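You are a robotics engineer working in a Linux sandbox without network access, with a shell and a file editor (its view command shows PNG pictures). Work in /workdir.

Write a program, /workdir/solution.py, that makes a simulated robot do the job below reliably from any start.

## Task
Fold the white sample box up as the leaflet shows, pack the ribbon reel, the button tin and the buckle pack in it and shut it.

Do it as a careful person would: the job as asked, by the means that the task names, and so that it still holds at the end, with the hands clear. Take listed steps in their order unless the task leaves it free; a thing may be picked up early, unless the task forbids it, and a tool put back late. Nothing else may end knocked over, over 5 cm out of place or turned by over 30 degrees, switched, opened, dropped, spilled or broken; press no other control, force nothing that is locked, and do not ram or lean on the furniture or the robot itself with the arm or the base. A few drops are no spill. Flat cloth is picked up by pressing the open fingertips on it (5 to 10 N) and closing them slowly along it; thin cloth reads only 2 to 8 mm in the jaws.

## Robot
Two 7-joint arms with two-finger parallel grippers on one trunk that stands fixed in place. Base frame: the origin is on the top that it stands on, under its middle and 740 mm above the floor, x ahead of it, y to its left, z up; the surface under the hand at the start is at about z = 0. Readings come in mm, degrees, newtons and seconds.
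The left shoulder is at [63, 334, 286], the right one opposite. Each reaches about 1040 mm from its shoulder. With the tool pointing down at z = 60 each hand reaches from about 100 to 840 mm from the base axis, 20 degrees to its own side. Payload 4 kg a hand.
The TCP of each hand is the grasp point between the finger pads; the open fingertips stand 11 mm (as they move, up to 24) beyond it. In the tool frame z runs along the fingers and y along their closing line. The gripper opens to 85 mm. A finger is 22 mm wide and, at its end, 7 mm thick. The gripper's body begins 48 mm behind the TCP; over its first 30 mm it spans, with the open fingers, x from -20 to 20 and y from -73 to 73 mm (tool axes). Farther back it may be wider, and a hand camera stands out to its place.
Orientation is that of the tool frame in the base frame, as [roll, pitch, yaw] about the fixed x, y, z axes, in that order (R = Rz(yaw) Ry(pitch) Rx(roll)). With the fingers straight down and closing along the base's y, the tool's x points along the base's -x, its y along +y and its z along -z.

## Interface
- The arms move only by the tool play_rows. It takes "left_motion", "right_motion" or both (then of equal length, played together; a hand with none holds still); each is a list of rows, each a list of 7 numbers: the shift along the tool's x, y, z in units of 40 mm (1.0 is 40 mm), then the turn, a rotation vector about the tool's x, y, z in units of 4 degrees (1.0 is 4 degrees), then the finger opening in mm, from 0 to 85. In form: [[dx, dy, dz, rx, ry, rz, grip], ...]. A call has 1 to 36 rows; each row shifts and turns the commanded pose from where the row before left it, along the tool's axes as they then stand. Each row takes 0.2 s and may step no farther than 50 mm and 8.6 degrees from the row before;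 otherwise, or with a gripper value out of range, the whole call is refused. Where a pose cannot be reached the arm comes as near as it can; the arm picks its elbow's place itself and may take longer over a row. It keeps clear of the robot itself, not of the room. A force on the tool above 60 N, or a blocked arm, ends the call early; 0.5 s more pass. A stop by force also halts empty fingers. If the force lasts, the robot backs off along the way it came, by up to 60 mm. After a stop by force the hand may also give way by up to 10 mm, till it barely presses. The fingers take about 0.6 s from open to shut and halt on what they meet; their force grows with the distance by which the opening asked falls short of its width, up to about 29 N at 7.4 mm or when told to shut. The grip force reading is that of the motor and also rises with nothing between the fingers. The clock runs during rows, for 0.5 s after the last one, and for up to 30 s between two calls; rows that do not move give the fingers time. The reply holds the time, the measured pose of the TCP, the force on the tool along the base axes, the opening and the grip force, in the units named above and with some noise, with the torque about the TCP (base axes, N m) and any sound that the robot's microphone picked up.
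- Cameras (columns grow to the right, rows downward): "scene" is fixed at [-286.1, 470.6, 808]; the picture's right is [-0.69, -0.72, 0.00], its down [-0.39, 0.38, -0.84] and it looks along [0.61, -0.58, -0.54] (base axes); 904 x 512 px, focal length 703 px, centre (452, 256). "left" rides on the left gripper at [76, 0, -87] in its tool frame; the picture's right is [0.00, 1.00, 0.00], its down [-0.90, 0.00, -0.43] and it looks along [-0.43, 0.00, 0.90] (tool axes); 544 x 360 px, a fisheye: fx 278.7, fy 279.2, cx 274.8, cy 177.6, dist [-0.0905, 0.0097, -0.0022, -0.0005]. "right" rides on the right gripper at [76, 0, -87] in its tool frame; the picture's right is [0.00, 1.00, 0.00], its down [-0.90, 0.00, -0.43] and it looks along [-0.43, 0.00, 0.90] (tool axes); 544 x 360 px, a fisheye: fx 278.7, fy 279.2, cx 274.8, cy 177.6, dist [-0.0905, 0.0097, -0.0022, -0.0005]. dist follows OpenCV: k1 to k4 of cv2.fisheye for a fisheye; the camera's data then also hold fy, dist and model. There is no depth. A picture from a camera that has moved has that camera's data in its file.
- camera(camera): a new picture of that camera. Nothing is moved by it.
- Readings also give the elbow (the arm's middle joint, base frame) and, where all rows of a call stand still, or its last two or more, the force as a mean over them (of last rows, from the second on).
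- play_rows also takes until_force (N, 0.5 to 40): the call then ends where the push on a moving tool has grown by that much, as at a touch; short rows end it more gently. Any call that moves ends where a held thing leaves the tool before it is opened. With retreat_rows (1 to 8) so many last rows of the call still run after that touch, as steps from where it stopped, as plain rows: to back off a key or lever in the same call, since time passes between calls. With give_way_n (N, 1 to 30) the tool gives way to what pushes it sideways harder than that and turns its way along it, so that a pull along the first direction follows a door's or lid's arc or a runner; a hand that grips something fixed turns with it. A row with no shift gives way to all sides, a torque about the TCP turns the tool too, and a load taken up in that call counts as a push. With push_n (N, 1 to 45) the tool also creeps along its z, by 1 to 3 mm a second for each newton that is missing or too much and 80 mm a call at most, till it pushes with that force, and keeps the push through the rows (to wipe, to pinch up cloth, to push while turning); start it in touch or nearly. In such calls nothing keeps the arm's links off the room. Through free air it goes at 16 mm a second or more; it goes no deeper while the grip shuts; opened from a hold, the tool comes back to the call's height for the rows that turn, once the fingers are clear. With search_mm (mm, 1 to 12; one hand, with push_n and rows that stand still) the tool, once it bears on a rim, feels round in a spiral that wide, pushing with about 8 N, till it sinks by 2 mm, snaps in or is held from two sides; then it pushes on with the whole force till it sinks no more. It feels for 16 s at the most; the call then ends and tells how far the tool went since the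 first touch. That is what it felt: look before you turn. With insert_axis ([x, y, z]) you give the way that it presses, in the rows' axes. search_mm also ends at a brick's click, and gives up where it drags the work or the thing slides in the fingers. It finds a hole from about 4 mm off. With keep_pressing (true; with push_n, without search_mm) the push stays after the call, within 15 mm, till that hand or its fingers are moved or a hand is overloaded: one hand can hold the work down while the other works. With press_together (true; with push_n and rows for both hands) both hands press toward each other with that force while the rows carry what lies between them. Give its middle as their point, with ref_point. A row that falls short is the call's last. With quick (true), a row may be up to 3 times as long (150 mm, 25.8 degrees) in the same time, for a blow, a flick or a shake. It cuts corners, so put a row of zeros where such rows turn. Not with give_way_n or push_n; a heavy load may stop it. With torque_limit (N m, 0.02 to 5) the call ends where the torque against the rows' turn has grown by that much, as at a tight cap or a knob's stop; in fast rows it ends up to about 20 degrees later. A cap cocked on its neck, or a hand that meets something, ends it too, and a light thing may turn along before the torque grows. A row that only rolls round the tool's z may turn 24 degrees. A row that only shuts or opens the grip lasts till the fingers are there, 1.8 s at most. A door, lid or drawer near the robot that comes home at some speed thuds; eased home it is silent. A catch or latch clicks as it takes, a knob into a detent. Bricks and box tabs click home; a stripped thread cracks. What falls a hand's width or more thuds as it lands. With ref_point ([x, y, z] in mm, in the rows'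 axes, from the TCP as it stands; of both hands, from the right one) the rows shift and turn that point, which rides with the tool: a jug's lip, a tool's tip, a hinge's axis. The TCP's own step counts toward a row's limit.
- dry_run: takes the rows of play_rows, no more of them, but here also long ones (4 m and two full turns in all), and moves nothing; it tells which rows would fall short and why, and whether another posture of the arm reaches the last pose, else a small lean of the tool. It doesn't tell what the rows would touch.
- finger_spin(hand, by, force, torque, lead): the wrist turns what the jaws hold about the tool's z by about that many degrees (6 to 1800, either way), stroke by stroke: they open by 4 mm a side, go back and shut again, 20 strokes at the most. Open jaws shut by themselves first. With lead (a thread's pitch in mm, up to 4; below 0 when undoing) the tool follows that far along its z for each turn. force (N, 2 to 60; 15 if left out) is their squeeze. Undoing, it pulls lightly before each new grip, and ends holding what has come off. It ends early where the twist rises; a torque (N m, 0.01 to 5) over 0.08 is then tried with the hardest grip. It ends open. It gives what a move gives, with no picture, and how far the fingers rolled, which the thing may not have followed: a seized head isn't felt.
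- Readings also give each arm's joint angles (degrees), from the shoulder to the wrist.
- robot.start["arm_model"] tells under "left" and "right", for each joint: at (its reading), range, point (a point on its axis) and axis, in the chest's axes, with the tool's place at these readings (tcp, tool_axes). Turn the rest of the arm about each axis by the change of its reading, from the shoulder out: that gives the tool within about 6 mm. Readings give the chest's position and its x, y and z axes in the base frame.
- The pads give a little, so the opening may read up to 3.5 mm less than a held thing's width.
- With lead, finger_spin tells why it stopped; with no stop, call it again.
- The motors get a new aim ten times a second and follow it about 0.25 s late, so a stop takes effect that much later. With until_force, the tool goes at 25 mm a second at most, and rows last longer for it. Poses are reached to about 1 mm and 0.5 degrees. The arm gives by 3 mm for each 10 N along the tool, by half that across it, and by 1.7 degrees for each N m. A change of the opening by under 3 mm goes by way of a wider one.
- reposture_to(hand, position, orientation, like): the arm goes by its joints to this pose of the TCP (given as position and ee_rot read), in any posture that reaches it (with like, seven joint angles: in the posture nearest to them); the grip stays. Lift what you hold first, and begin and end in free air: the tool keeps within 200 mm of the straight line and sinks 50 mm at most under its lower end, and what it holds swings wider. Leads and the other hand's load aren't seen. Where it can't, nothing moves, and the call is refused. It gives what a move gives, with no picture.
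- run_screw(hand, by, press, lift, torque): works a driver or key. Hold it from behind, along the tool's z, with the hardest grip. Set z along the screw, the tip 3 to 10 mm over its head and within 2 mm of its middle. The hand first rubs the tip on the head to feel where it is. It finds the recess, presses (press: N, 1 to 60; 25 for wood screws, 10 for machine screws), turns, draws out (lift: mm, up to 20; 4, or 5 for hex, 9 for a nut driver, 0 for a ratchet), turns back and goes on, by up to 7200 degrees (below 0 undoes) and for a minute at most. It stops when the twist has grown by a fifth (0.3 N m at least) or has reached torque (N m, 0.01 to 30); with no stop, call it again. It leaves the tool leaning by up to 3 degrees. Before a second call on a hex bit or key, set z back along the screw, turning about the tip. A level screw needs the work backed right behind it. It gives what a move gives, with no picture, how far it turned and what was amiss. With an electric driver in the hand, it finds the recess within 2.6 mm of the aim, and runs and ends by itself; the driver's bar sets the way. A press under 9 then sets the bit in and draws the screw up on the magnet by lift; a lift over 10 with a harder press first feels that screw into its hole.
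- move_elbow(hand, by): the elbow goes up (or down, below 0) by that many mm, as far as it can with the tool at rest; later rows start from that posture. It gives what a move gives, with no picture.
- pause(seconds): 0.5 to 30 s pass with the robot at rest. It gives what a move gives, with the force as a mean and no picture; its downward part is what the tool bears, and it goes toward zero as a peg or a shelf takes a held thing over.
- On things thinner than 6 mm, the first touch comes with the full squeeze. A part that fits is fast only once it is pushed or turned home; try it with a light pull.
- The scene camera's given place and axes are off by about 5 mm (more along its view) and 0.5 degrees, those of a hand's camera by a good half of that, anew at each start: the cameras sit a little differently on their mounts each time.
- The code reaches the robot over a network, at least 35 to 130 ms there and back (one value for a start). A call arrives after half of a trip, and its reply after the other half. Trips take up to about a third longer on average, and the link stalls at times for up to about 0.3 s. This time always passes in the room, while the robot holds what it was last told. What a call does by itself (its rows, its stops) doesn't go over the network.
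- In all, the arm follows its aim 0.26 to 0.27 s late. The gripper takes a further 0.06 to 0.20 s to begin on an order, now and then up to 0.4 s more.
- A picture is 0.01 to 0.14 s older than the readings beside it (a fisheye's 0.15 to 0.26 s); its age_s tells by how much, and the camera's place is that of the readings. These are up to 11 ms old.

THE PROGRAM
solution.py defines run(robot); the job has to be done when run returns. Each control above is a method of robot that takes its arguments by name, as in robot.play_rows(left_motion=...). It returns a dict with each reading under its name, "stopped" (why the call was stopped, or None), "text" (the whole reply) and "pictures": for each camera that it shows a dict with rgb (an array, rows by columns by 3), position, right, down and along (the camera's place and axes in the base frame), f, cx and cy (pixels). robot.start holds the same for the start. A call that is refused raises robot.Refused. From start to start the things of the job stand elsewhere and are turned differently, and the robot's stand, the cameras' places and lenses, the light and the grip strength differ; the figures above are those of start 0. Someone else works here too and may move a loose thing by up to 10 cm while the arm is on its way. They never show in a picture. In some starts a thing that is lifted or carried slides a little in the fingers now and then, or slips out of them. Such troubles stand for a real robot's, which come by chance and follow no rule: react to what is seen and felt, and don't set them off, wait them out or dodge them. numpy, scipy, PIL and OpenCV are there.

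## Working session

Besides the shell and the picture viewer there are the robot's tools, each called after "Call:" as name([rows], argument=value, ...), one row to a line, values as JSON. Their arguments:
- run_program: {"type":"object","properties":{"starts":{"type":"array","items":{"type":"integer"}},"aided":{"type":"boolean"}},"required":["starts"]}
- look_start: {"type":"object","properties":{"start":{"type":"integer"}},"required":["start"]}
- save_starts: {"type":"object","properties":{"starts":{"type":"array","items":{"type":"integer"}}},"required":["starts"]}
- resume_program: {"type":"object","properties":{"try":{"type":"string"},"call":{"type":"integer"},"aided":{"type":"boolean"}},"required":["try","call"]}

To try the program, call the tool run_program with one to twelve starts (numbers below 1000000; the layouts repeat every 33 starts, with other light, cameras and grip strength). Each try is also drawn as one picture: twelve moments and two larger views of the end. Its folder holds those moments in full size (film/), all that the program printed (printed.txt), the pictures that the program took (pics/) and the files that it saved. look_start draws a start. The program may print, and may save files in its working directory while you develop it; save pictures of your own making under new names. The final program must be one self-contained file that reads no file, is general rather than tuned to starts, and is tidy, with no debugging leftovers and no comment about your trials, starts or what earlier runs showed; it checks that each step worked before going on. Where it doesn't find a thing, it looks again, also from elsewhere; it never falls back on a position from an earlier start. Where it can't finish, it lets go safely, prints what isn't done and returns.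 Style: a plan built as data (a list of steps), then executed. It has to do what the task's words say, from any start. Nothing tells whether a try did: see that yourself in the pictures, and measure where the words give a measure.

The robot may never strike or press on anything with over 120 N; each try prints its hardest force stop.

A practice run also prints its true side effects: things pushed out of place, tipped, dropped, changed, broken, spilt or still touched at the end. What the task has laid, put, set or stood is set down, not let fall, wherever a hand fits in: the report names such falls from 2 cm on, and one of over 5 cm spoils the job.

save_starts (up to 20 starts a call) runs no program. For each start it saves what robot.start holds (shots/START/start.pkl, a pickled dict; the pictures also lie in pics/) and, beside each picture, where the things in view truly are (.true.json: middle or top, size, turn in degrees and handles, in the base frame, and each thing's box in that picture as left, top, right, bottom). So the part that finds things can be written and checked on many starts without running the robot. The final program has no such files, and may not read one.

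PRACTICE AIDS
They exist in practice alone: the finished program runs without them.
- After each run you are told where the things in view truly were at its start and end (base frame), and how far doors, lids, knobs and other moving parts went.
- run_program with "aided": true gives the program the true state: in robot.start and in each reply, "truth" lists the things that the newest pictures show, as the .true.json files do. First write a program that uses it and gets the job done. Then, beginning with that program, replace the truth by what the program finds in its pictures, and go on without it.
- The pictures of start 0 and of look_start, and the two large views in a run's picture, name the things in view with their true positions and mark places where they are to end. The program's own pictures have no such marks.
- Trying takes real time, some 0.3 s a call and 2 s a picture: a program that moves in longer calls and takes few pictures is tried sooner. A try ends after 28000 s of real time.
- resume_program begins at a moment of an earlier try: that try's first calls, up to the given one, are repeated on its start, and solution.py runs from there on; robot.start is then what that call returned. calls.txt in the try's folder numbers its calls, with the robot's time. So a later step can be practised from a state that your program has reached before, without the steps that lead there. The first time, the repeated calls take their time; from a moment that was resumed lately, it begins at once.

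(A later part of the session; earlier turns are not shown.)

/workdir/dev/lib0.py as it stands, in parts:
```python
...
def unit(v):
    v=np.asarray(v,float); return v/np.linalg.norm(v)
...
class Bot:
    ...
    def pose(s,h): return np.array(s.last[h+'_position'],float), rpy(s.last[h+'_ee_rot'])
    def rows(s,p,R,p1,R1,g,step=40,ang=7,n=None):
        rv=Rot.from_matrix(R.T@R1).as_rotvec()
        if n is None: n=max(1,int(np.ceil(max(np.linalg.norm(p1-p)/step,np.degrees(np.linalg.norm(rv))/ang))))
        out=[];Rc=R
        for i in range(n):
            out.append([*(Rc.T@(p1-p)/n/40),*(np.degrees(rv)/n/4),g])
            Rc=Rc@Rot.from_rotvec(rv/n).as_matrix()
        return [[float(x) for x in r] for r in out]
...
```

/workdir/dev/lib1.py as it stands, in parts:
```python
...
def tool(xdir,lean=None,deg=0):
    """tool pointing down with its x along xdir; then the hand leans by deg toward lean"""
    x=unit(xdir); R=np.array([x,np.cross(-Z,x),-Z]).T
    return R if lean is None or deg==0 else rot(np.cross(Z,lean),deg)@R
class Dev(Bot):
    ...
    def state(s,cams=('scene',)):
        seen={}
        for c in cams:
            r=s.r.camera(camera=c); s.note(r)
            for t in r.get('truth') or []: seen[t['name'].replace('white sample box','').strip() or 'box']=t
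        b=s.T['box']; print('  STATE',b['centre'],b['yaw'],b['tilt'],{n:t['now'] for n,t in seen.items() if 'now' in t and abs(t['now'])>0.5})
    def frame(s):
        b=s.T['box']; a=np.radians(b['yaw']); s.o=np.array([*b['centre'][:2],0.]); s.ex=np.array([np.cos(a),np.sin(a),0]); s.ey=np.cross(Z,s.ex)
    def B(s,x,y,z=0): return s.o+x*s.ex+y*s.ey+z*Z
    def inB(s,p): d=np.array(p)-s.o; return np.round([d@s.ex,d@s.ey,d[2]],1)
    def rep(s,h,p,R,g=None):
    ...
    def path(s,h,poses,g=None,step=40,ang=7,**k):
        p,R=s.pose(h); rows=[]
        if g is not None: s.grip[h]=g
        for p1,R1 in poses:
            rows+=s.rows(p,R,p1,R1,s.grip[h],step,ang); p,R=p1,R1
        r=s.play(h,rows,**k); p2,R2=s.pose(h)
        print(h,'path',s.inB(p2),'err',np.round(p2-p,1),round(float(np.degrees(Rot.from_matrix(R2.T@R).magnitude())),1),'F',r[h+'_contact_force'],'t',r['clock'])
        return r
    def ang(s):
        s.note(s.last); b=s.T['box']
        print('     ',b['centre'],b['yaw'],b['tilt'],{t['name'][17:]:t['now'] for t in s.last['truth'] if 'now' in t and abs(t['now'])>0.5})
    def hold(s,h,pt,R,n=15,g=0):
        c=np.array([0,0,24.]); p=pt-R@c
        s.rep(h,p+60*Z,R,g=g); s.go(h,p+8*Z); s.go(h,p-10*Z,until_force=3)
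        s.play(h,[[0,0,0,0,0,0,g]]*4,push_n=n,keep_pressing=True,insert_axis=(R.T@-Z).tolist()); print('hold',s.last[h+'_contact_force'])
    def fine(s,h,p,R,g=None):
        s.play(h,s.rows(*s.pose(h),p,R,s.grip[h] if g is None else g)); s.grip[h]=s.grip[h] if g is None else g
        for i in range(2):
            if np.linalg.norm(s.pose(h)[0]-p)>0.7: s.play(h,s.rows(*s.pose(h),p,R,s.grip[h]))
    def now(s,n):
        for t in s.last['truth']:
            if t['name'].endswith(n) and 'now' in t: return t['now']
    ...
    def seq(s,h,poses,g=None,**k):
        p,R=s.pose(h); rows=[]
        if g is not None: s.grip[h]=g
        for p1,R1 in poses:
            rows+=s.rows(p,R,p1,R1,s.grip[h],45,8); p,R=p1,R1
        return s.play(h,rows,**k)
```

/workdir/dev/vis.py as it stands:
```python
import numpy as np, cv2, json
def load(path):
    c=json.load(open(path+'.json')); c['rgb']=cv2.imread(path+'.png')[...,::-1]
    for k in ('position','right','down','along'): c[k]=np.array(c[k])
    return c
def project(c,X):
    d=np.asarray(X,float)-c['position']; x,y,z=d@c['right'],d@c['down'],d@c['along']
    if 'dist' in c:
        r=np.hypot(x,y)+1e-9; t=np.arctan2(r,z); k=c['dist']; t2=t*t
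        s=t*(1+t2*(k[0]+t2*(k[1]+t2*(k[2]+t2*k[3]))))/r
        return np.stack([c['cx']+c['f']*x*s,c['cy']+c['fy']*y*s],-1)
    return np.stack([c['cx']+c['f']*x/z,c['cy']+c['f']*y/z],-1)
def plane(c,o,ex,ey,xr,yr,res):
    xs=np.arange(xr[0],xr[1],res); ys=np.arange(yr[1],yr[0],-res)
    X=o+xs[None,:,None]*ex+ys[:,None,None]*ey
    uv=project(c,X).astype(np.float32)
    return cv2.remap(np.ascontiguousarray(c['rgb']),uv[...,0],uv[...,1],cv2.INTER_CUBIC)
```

```bash
cd /workdir
cat > dev/e3.py <<'EOF'
def run(robot):
    b=Dev(robot); b.frame(); ex,ey=b.ex,b.ey
    h='right'
    b.hold('left',b.B(-30,10,3),tool(unit(0.5*ey-ex),unit(0.5*ey-ex),22),n=25); b.ang(); b.frame()
    R=tool(ex,ex,1); c=np.array([-11,0,24.])
    P=lambda x,z,R=R:b.B(x,0,z)-R@c
    b.rep(h,P(165,60),R,g=0)
    b.fine(h,P(156,6),R); b.seq(h,[(P(156,-5),R)],until_force=2)
    z0=b.inB(b.pose(h)[0]+R@c)[2]
    b.seq(h,[(P(x,z0),R) for x in np.arange(155,140,-1.)],until_force=4)
    x0,_,z1=b.inB(b.pose(h)[0]+R@c)
    ax=(R.T@-ex).tolist()
    b.seq(h,[(P(x0-0.5*i,z1),R) for i in (1,2,2,2)]+[(P(x0-1-51.5+51.5*np.cos(t),z1+51.5*np.sin(t)),R) for t in np.radians(np.arange(3,43,3))],push_n=14,insert_axis=ax)
    print('lift',z0,z1,x0,b.inB(b.pose(h)[0]+R@c),b.last['right_contact_force'],b.now('right side'))
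    b.seq(h,[(P(160,35),R)]); print('free',b.now('right side'))
    b.seq(h,[(P(160,5),R)])
    R=tool(ex,ex,15)
    def at(a,r=42,off=1.5):
        t=np.radians(a); return (P(96.5+r*np.cos(t)+off*np.sin(t),1.5+r*np.sin(t)-off*np.cos(t),R),R)
    b.seq(h,[(P(160,8,R),R)])
    a0=12
    for a1,wait in [(60,0),(90,0),(90,5),(110,0),(130,0),(130,0),(130,8),(150,0),(165,0)]:
        b.seq(h,[at(a) for a in np.linspace(a0,a1,int((a1-a0)/8)+2)])
        s1=b.now('right side'); f=np.array(b.last['right_contact_force'])
        if wait: b.last=robot.pause(seconds=wait)
        f2=np.array(b.last['right_contact_force'])
        a0=max(10,a1-80)
        b.seq(h,[at(a) for a in np.linspace(a1,a0,10)]); s2=b.now('right side')
        b.last=robot.pause(seconds=3)
        print(a1,wait,'reached',s1,np.round([f@ex,f[2],f2@ex,f2[2]],1),'rest',s2,b.now('right side'),b.last['truth'][0]['centre'],b.last['left_contact_force'])
    for i in range(3): b.last=robot.pause(seconds=20); print(b.now('right side'))
    b.state(('scene','left','right'))
EOF
cat dev/lib0.py dev/kin.py dev/lib1.py dev/e3.py > solution.py
```

```text
(no output)
```

Call:
run_program(starts=[0], aided=true)

```text
start 0: the program ran to its end; ended at 192 s after 51 calls; force stops 0; side effects: trim box is still touched; trim box right side is still touched; picture: runs/011_start0/film.png
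truly, at the start (base frame, mm): white sample box middle [462.0, -267.0, 2.0], turned 12.0 degrees; ribbon reel middle [793.0, -621.0, 19.0], turned 44.0 degrees; white sample box inside top [461.0, -265.0, 3.0], turned 12.0 degrees; button tin middle [735.0, -559.0, 18.0], turned 44.0 degrees; buckle pack middle [667.0, -488.0, 18.0], turned 44.0 degrees; sample box leaflet middle [281.0, -534.0, 133.0], turned 152.0 degrees; white sample box right lid wing middle [525.0, -26.0, 2.0], turned to 0.0 degrees (shut 90.0, open 0.0); white sample box inner wall middle [497.0, -433.0, 2.0], turned to -0.0 degrees (shut 90.0, open 0.0); white sample box right back ear middle [558.0, -132.0, 2.0], turned to 0.0 degrees (shut 90.0, open 0.0); white sample box left front ear middle [366.0, -402.0, 2.0], turned to -0.0 degrees (shut 90.0, open 0.0); white sample box wall top middle [491.0, -405.0, 2.0], turned to -0.0 degrees (shut 90.0, open 0.0); white sample box lid middle [416.0, -52.0, 2.0], turned to -0.0 degrees (shut 90.0, open 0.0); white sample box front wall middle [485.0, -377.0, 2.0], turned to -0.0 degrees (shut 90.0, open 0.0); white sample box back wall middle [438.0, -157.0, 2.0], turned to -0.0 degrees (shut 90.0, open 0.0); white sample box lid flap middle [395.0, 48.0, 2.0], turned to 0.0 degrees (shut 90.0, open 0.0); white sample box right side middle [581.0, -241.0, 2.0], turned to 0.0 degrees (shut 90.0, open 0.0)
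truly, at the end (base frame, mm): white sample box middle [461.0, -273.0, 2.0], turned 12.0 degrees; button tin middle [735.0, -559.0, 18.0], turned 44.0 degrees; buckle pack middle [667.0, -488.0, 18.0], turned 44.0 degrees; white sample box right side middle [556.0, -253.0, 27.0], turned to 88.6 degrees (shut 90.0, open 0.0); white sample box left side middle [342.0, -299.0, 2.0], turned to 0.2 degrees (shut 90.0, open 0.0); white sample box back wall middle [438.0, -163.0, 2.0], turned to 0.1 degrees (shut 90.0, open 0.0); white sample box right back ear middle [542.0, -143.0, 27.0], turned to -18.6 degrees (shut 90.0, open 0.0); white sample box right front ear middle [589.0, -359.0, 27.0], turned to -18.6 degrees (shut 90.0, open 0.0); white sample box left back ear middle [319.0, -190.0, 2.0], turned to 0.2 degrees (shut 90.0, open 0.0); white sample box front wall middle [485.0, -383.0, 2.0], turned to 0.0 degrees (shut 90.0, open 0.0); white sample box left front ear middle [366.0, -409.0, 2.0], turned to -0.0 degrees (shut 90.0, open 0.0); white sample box wall top middle [491.0, -411.0, 2.0], turned to -0.0 degrees (shut 90.0, open 0.0); white sample box inner wall middle [497.0, -439.0, 2.0], turned to -0.0 degrees (shut 90.0, open 0.0); white sample box lid middle [415.0, -59.0, 2.0], turned to -0.1 degrees (shut 90.0, open 0.0); white sample box left lid wing middle [305.0, -79.0, 2.0], turned to 0.0 degrees (shut 90.0, open 0.0); white sample box right lid wing middle [524.0, -32.0, 2.0], turned to -0.0 degrees (shut 90.0, open 0.0)
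truly, parts that move: white sample box right lid wing turns from 90 (shut) to 0 (open) degrees: 0 at the start, 0 to 0 on the way, -0 at the end; white sample box inner wall turns from 90 (shut) to 0 (open) degrees: -0 at the start, -0 to -0 on the way, -0 at the end; white sample box right back ear turns from 90 (shut) to 0 (open) degrees: 0 at the start, -19.7 to 0.1 on the way, -18.6 at the end; white sample box left front ear turns from 90 (shut) to 0 (open) degrees: -0 at the start, -0 to -0 on the way, -0 at the end; white sample box wall top turns from 90 (shut) to 0 (open) degrees: -0 at the start, -0 to -0 on the way, -0 at the end; white sample box lid turns from 90 (shut) to 0 (open) degrees: -0 at the start, -0.1 to -0 on the way, -0.1 at the end; white sample box front wall turns from 90 (shut) to 0 (open) degrees: -0 at the start, -0 to 0.1 on the way, 0 at the end; white sample box back wall turns from 90 (shut) to 0 (open) degrees: -0 at the start, -0 to 0.1 on the way, 0.1 at the end
left rep [66.3, 54.6, 0.7, 65.4, 22.5, 48.2, 115.3] [-0.2 -0.4 -0.2] 4.8 None
left go [ 421.9 -261.2   33.3] err [ 0.8 -0.2  1.1] 0.1 F [-0.1, 0.0, 0.8] gap 0.2
left go [ 421.9 -261.2   15.3] err [ 0.4  0.5 14. ] 0.1 F [-0.4, 0.4, 0.7] gap 0.2
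hold [-5.0, 6.7, 23.2]
      [463.0, -269.0, 2.0] 12.0 0 {}
right rep [9.5, 49.8, -0.2, 71.7, 0.5, 59.5, 2.2] [ 0.5 -0.1 -0. ] 18.1 None
lift 0.2 0.2 149.0 [129.   -0.9  36.5] [9.5, 0.1, 3.5] 44.9
free 17.2
60 0 reached 56.7 [ 2.9 -1.7  2.9 -1.7] rest 26.7 26.5 [460.0, -272.0, 2.0] [-4.8, 4.0, 22.9]
90 0 reached 83.4 [4.1 0.9 4.1 0.9] rest 40.4 40.4 [460.0, -272.0, 2.0] [-4.6, 3.3, 24.2]
90 5 reached 84.4 [4.8 0.3 3.3 0.7] rest 47.9 47.9 [461.0, -272.0, 2.0] [-4.9, 3.8, 24.1]
110 0 reached 105.2 [2.5 1.7 2.5 1.7] rest 53.0 53.0 [461.0, -273.0, 2.0] [-3.7, 4.2, 24.6]
130 0 reached 123.6 [3.2 2.3 3.2 2.3] rest 62.7 62.7 [461.0, -273.0, 2.0] [-4.6, 3.2, 24.3]
130 0 reached 124.1 [3.2 0.6 3.2 0.6] rest 65.7 65.7 [461.0, -273.0, 2.0] [-4.2, 3.0, 23.9]
130 8 reached 124.8 [1.9 2.8 1.2 2. ] rest 73.1 73.1 [461.0, -273.0, 2.0] [-3.9, 3.1, 23.1]
150 0 reached 138.8 [4.8 8.1 4.8 8.1] rest 77.7 77.7 [461.0, -273.0, 2.0] [-4.2, 3.5, 23.5]
165 0 reached 144.3 [ 2.8 18.7  2.8 18.7] rest 88.4 88.4 [461.0, -273.0, 2.0] [-2.8, 2.7, 24.2]
88.4
88.5
88.6
  STATE [461.0, -273.0, 2.0] 12.0 0 {'right side': 88.6, 'right back ear': -18.6, 'right front ear': -18.6}
```

```bash
cd /workdir
cat > dev/e4.py <<'EOF'
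def run(robot):
    b=Dev(robot)
    c=robot.start['pictures']['scene']; h='right'
    print(c['position'],c['along'])
    mid=c['position']+c['along']*480
    zt=unit(c['down']); 
    for g in (0,85,40):
        for x in (c['right'],-c['along'])[:(1 if g==40 else 2)] if g!=40 else (-c['along'],):
            x=unit(x); R=np.array([x,np.cross(zt,x),zt]).T; u,_,vt=np.linalg.svd(R); R=u@vt
            if b.rep(h,mid+zt*90,R,g=g):
                robot.pause(seconds=0.6); robot.camera(camera='scene')
                print('PIC',g,b.pose(h))
EOF
cat dev/lib0.py dev/kin.py dev/lib1.py dev/e4.py > solution.py
```

```text
(no output)
```

Call:
run_program(starts=[13], aided=true)

```text
start 13: the program ran to its end; ended at 35 s after 18 calls; force stops 0; side effects: none; picture: runs/012_start13/film.png
truly, at the start (base frame, mm): white sample box middle [216.0, 144.0, 2.0], turned 11.0 degrees; ribbon reel middle [237.0, -158.0, 19.0], turned 86.0 degrees; white sample box inside top [216.0, 145.0, 3.0], turned 11.0 degrees; button tin middle [152.0, -152.0, 18.0], turned 86.0 degrees; buckle pack middle [55.0, -145.0, 18.0], turned 86.0 degrees; white sample box right side middle [336.0, 168.0, 2.0], turned to -0.0 degrees (shut 90.0, open 0.0); white sample box right front ear middle [358.0, 57.0, 2.0], turned to -0.0 degrees (shut 90.0, open 0.0); white sample box right back ear middle [314.0, 277.0, 2.0], turned to 0.0 degrees (shut 90.0, open 0.0); white sample box front wall middle [238.0, 34.0, 2.0], turned to -0.0 degrees (shut 90.0, open 0.0); white sample box wall top middle [243.0, 5.0, 2.0], turned to -0.0 degrees (shut 90.0, open 0.0); trimmings board middle [142.0, -151.0, 5.0], turned 86.0 degrees; white sample box inner wall middle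 [249.0, -23.0, 2.0], turned to -0.0 degrees (shut 90.0, open 0.0); white sample box back wall middle [194.0, 254.0, 2.0], turned to -0.0 degrees (shut 90.0, open 0.0); white sample box right lid wing middle [283.0, 384.0, 2.0], turned to 0.0 degrees (shut 90.0, open 0.0)
truly, at the end (base frame, mm): white sample box middle [216.0, 144.0, 2.0], turned 11.0 degrees; ribbon reel middle [237.0, -158.0, 19.0], turned 86.0 degrees; white sample box inside top [216.0, 145.0, 3.0], turned 11.0 degrees; button tin middle [152.0, -152.0, 18.0], turned 86.0 degrees; buckle pack middle [55.0, -145.0, 18.0], turned 86.0 degrees; white sample box right side middle [336.0, 168.0, 2.0], turned to -0.0 degrees (shut 90.0, open 0.0); white sample box right front ear middle [358.0, 57.0, 2.0], turned to -0.0 degrees (shut 90.0, open 0.0); white sample box right back ear middle [314.0, 277.0, 2.0], turned to 0.0 degrees (shut 90.0, open 0.0); white sample box front wall middle [238.0, 34.0, 2.0], turned to -0.0 degrees (shut 90.0, open 0.0); white sample box wall top middle [243.0, 5.0, 2.0], turned to -0.0 degrees (shut 90.0, open 0.0); white sample box inner wall middle [249.0, -23.0, 2.0], turned to -0.0 degrees (shut 90.0, open 0.0); white sample box back wall middle [194.0, 254.0, 2.0], turned to -0.0 degrees (shut 90.0, open 0.0); white sample box right lid wing middle [283.0, 384.0, 2.0], turned to 0.0 degrees (shut 90.0, open 0.0)
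truly, parts that move: white sample box right side turns from 90 (shut) to 0 (open) degrees: -0 at the start, -0 to -0 on the way, -0 at the end; white sample box right front ear turns from 90 (shut) to 0 (open) degrees: -0 at the start, -0 to -0 on the way, -0 at the end; white sample box right back ear turns from 90 (shut) to 0 (open) degrees: 0 at the start, 0 to 0 on the way, 0 at the end; white sample box front wall turns from 90 (shut) to 0 (open) degrees: -0 at the start, -0 to -0 on the way, -0 at the end; white sample box wall top turns from 90 (shut) to 0 (open) degrees: -0 at the start, -0 to -0 on the way, -0 at the end; white sample box inner wall turns from 90 (shut) to 0 (open) degrees: -0 at the start, -0 to -0 on the way, -0 at the end; white sample box back wall turns from 90 (shut) to 0 (open) degrees: -0 at the start, -0 to -0 on the way, -0 at the end; white sample box right lid wing turns from 90 (shut) to 0 (open) degrees: 0 at the start, 0 to 0 on the way, 0 at the end
[ 699.2 -357.9  743.6] [-0.531   0.513  -0.6745]
right rep [53.5, 17.6, 5.9, 92.0, 42.2, 76.5, -14.2] [0.  0.4 0.4] 9.3 None
PIC 0 (array([ 488. , -153.4,  353.8]), array([[ 6.92143174e-01,  5.31285602e-01,  4.88542154e-01],
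       [ 7.21760228e-01, -5.09484574e-01, -4.68495082e-01],
       [ 2.77555756e-17,  6.76875970e-01, -7.36097087e-01]]))
right rep [51.0, 17.7, 2.8, 91.7, 42.8, 77.2, -104.6] [0.  0.1 0.2] 15.8 None
PIC 0 (array([ 488. , -153.7,  353.6]), array([[ 0.53209482, -0.69424877,  0.48465838],
       [-0.51204628, -0.71973396, -0.46881939],
       [ 0.67430239,  0.00128885, -0.73845422]]))
right rep [52.0, 17.7, 3.9, 91.8, 42.7, 77.0, -14.6] [0.2 0.2 0.1] 23.7 None
PIC 85 (array([ 488.2, -153.6,  353.5]), array([[ 0.69465731,  0.53032458,  0.48601138],
       [ 0.7193387 , -0.5104862 , -0.47112172],
       [-0.00174533,  0.67687494, -0.73609597]]))
right rep [51.5, 17.6, 3.5, 91.8, 42.6, 76.9, -104.4] [0.2 0.5 0.2] 30.2 None
PIC 85 (array([ 488.2, -153.3,  353.6]), array([[ 5.32987695e-01, -6.92143174e-01,  4.86684645e-01],
       [-5.11116823e-01, -7.21760228e-01, -4.66713795e-01],
       [ 6.74302388e-01,  1.11022302e-16, -7.38455341e-01]]))
right rep [51.5, 17.6, 3.5, 91.8, 42.6, 76.9, -104.4] [0.2 0.4 0.2] 33.6 None
PIC 40 (array([ 488.2, -153.4,  353.6]), array([[ 5.33878950e-01, -6.90882411e-01,  4.87498473e-01],
       [-5.10185806e-01, -7.22967146e-01, -4.65863659e-01],
       [ 6.74302388e-01,  1.11022302e-16, -7.38455341e-01]]))
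```

```bash
cd /workdir && python3 -c "
import sys; sys.path.insert(0,'dev')
from vis import *
import glob
F=sorted(glob.glob('runs/012_start13/pics/*_scene.png'))[1:]
p=np.array([488.1,-153.5,353.6]); z=np.array([0.486,-0.469,-0.737]); r=np.array([0.692,0.722,0])
ims=[]
for f in [F[0],F[1],F[4],F[3]]:
    im=plane(load(f[:-4]),p,r,-z,(-120,140),(-40,300),0.55)
    im=(255*(im/255.)**0.55).astype(np.uint8)
    for x in range(-100,141,20):
        for y in range(-20,300,20): cv2.circle(im,(int((x+120)/.55),int((300-y)/.55)),2 if x%100==0 or y%100==0 else 1,(255,0,0),-1)
    ims.append(im)
cv2.imwrite('pics/grip.png',np.hstack(ims)[...,::-1])
"
```

```text
(no output)
```

View /workdir/pics/grip.png

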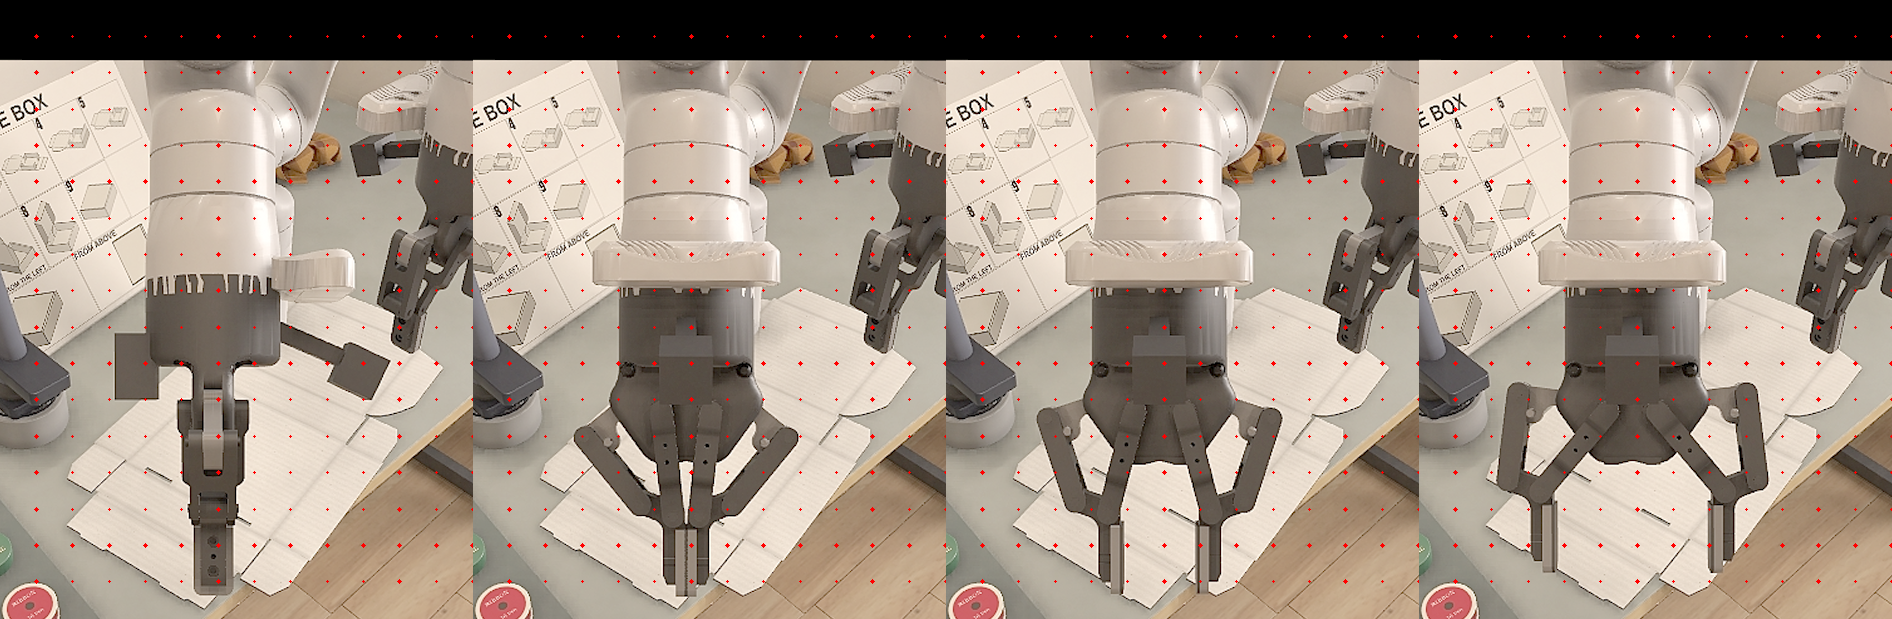

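```bash
cd /workdir
cat > dev/e3.py <<'EOF'
def run(robot):
    b=Dev(robot); b.frame(); ex,ey=b.ex,b.ey
    h='right'
    b.hold('left',b.B(-30,10,3),tool(unit(0.5*ey-ex),unit(0.5*ey-ex),22),n=20); b.ang(); b.frame()
    R=tool(ex,ex,1); c=np.array([-11,0,24.])
    P=lambda x,z,R=R:b.B(x,0,z)-R@c
    b.rep(h,P(165,60),R,g=0)
    b.fine(h,P(156,6),R); b.seq(h,[(P(156,-5),R)],until_force=2)
    z0=b.inB(b.pose(h)[0]+R@c)[2]
    b.seq(h,[(P(x,z0),R) for x in np.arange(155,140,-1.)],until_force=4)
    x0,_,z1=b.inB(b.pose(h)[0]+R@c)
    ax=(R.T@-ex).tolist()
    b.seq(h,[(P(x0-0.5*i,z1),R) for i in (1,2,2,2)]+[(P(x0-1-51.5+51.5*np.cos(t),z1+51.5*np.sin(t)),R) for t in np.radians(np.arange(3,43,3))],push_n=14,insert_axis=ax)
    print('lift',z0,z1,x0,b.inB(b.pose(h)[0]+R@c),b.last['right_contact_force'],b.now('right side'))
    b.seq(h,[(P(160,35),R)]); print('free',b.now('right side'))
    b.seq(h,[(P(160,5),R)])
    R=tool(ex,ex,15)
    def at(a,r=42,off=1.5):
        t=np.radians(a); return (P(96.5+r*np.cos(t)+off*np.sin(t),1.5+r*np.sin(t)-off*np.cos(t),R),R)
    b.seq(h,[(P(160,8,R),R)])
    a0=12
    for a1,wait in [(95,0),(95,2),(95,5),(95,10),(95,20),(95,30),(95,30),(135,0),(135,5),(135,20),(170,0)]:
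        b.seq(h,[at(a) for a in np.linspace(a0,a1,int((a1-a0)/10)+2)])
        s1=b.now('right side'); f=np.array(b.last['right_contact_force'])
        if wait: b.last=robot.pause(seconds=wait)
        f2=np.array(b.last['right_contact_force']); s3=b.now('right side')
        a0=max(10,a1-70)
        b.seq(h,[at(a) for a in np.linspace(a1,a0,6)]); s2=b.now('right side')
        print(a1,wait,'reached',s1,s3,np.round([f@ex,f[2],f2@ex,f2[2]],1),'rest',s2,b.now('right back ear'),b.last['truth'][0]['centre'])
EOF
cat dev/lib0.py dev/kin.py dev/lib1.py dev/e3.py > solution.py
```

```text
(no output)
```

Call:
run_program(starts=[0], aided=true)

```text
start 0: the program ran to its end; ended at 206 s after 46 calls; force stops 0; side effects: trim box is still touched; trim box right side is still touched; picture: runs/013_start0/film.png
truly, at the start (base frame, mm): white sample box middle [462.0, -267.0, 2.0], turned 12.0 degrees; ribbon reel middle [793.0, -621.0, 19.0], turned 44.0 degrees; white sample box inside top [461.0, -265.0, 3.0], turned 12.0 degrees; button tin middle [735.0, -559.0, 18.0], turned 44.0 degrees; buckle pack middle [667.0, -488.0, 18.0], turned 44.0 degrees; sample box leaflet middle [281.0, -534.0, 133.0], turned 152.0 degrees; white sample box right lid wing middle [525.0, -26.0, 2.0], turned to 0.0 degrees (shut 90.0, open 0.0); white sample box inner wall middle [497.0, -433.0, 2.0], turned to -0.0 degrees (shut 90.0, open 0.0); white sample box right back ear middle [558.0, -132.0, 2.0], turned to 0.0 degrees (shut 90.0, open 0.0); white sample box left front ear middle [366.0, -402.0, 2.0], turned to -0.0 degrees (shut 90.0, open 0.0); white sample box wall top middle [491.0, -405.0, 2.0], turned to -0.0 degrees (shut 90.0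, open 0.0); white sample box lid middle [416.0, -52.0, 2.0], turned to -0.0 degrees (shut 90.0, open 0.0); white sample box front wall middle [485.0, -377.0, 2.0], turned to -0.0 degrees (shut 90.0, open 0.0); white sample box back wall middle [438.0, -157.0, 2.0], turned to -0.0 degrees (shut 90.0, open 0.0); white sample box lid flap middle [395.0, 48.0, 2.0], turned to 0.0 degrees (shut 90.0, open 0.0); white sample box right side middle [581.0, -241.0, 2.0], turned to 0.0 degrees (shut 90.0, open 0.0)
truly, at the end (base frame, mm): white sample box middle [459.0, -273.0, 2.0], turned 12.0 degrees; ribbon reel middle [793.0, -621.0, 19.0], turned 44.0 degrees; white sample box inside top [459.0, -271.0, 3.0], turned 12.0 degrees; button tin middle [735.0, -559.0, 18.0], turned 44.0 degrees; buckle pack middle [667.0, -488.0, 18.0], turned 44.0 degrees; white sample box right side middle [546.0, -254.0, 26.0], turned to 107.9 degrees (shut 90.0, open 0.0); white sample box left side middle [340.0, -299.0, 2.0], turned to 0.1 degrees (shut 90.0, open 0.0); white sample box right back ear middle [531.0, -144.0, 28.0], turned to -18.2 degrees (shut 90.0, open 0.0); white sample box back wall middle [436.0, -163.0, 2.0], turned to 0.1 degrees (shut 90.0, open 0.0); white sample box right front ear middle [578.0, -361.0, 29.0], turned to -18.2 degrees (shut 90.0, open 0.0); white sample box front wall middle [483.0, -382.0, 2.0], turned to 0.0 degrees (shut 90.0, open 0.0); white sample box left back ear middle [316.0, -189.0, 2.0], turned to 0.2 degrees (shut 90.0, open 0.0); white sample box left front ear middle [364.0, -409.0, 2.0], turned to -0.0 degrees (shut 90.0, open 0.0); white sample box wall top middle [489.0, -411.0, 2.0], turned to -0.0 degrees (shut 90.0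, open 0.0); white sample box inner wall middle [495.0, -438.0, 2.0], turned to -0.0 degrees (shut 90.0, open 0.0); white sample box lid middle [413.0, -58.0, 2.0], turned to -0.1 degrees (shut 90.0, open 0.0)
truly, parts that move: white sample box right lid wing turns from 90 (shut) to 0 (open) degrees: 0 at the start, 0 to 0 on the way, 0 at the end; white sample box inner wall turns from 90 (shut) to 0 (open) degrees: -0 at the start, -0 to -0 on the way, -0 at the end; white sample box right back ear turns from 90 (shut) to 0 (open) degrees: 0 at the start, -19.4 to 0.1 on the way, -18.2 at the end; white sample box left front ear turns from 90 (shut) to 0 (open) degrees: -0 at the start, -0 to -0 on the way, -0 at the end; white sample box wall top turns from 90 (shut) to 0 (open) degrees: -0 at the start, -0 to -0 on the way, -0 at the end; white sample box lid turns from 90 (shut) to 0 (open) degrees: -0 at the start, -0.1 to -0 on the way, -0.1 at the end; white sample box front wall turns from 90 (shut) to 0 (open) degrees: -0 at the start, -0 to -0 on the way, 0 at the end; white sample box back wall turns from 90 (shut) to 0 (open) degrees: -0 at the start, -0 to 0.1 on the way, 0.1 at the end
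left rep [66.4, 54.5, 0.8, 65.6, 22.6, 48.0, 115.0] [ 0.  -0.  -0.1] 4.8 None
left go [ 421.9 -261.2   33.3] err [0.  0.1 1.1] 0.1 F [-0.2, -0.2, 0.9] gap 0.2
left go [ 421.9 -261.2   15.3] err [ 0.3 -0.  14. ] 0.1 F [-0.1, 0.7, 0.6] gap 0.2
hold [-3.1, 5.6, 19.0]
      [462.0, -268.0, 2.0] 12.0 0 {}
right rep [9.6, 49.5, -0.2, 72.4, 0.4, 59.0, 2.0] [-0.2 -0.4  0.4] 18.0 None
lift 0.3 0.2 152.2 [127.8  -1.5  36.5] [10.3, 1.3, 3.1] 45.0
free 17.5
95 0 reached 85.0 85.0 [4.  0.7 4.  0.7] rest 41.8 0.1 [458.0, -272.0, 2.0]
95 2 reached 86.6 86.8 [3.1 0.8 4.  0.1] rest 47.0 0.1 [458.0, -272.0, 2.0]
95 5 reached 85.4 85.4 [2.4 0.1 4.3 1.4] rest 48.1 0.1 [459.0, -272.0, 2.0]
95 10 reached 86.6 86.6 [2.2 0.8 3.4 1.7] rest 49.4 0.1 [459.0, -272.0, 2.0]
95 20 reached 86.4 86.6 [2.8 0.7 2.7 1. ] rest 49.5 0.1 [459.0, -272.0, 2.0]
95 30 reached 87.6 87.6 [ 2.8 -2.9  3.  -0.5] rest 49.9 0.1 [459.0, -272.0, 2.0]
95 30 reached 88.9 89.1 [ 4.2  0.2  2.1 -0.1] rest 51.4 0.1 [459.0, -273.0, 2.0]
135 0 reached 126.2 126.2 [2.8 3.1 2.8 3.1] rest 64.0 0.1 [459.0, -273.0, 2.0]
135 5 reached 128.7 129.0 [3.1 2.7 2.4 2.4] rest 75.4 0.1 [459.0, -273.0, 2.0]
135 20 reached 128.1 128.1 [3.2 1.3 1.9 0.7] rest 75.4 0.1 [459.0, -273.0, 2.0]
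170 0 reached 144.7 144.7 [ 2.7 24.6  2.7 24.6] rest 108.0 -18.2 [459.0, -273.0, 2.0]
```

```bash
cd /workdir
python3 -c "
import sys; sys.path.insert(0,'dev')
from vis import *
ims=[]
for s in [16,13,11,0]:
    c=load(f'shots/{s}/pics/000_scene'); print(c['position'])
    im=plane(c,np.zeros(3),np.array([1.,0,0]),np.array([0,0,1.]),(-250,200),(-30,800),1)
    for x in range(-250,200,50):
        for y in range(0,800,50): cv2.circle(im,(x+250,800-y),2 if x==0 or y%200==0 else 1,(255,0,0),-1)
    ims.append(im)
cv2.imwrite('pics/pole.png',np.hstack(ims)[...,::-1])
"
```

```text
[  52.4 -495.3  849. ]
[ 699.2 -357.9  743.6]
[280.1 696.1 828.7]
[-286.1  470.6  808. ]
```

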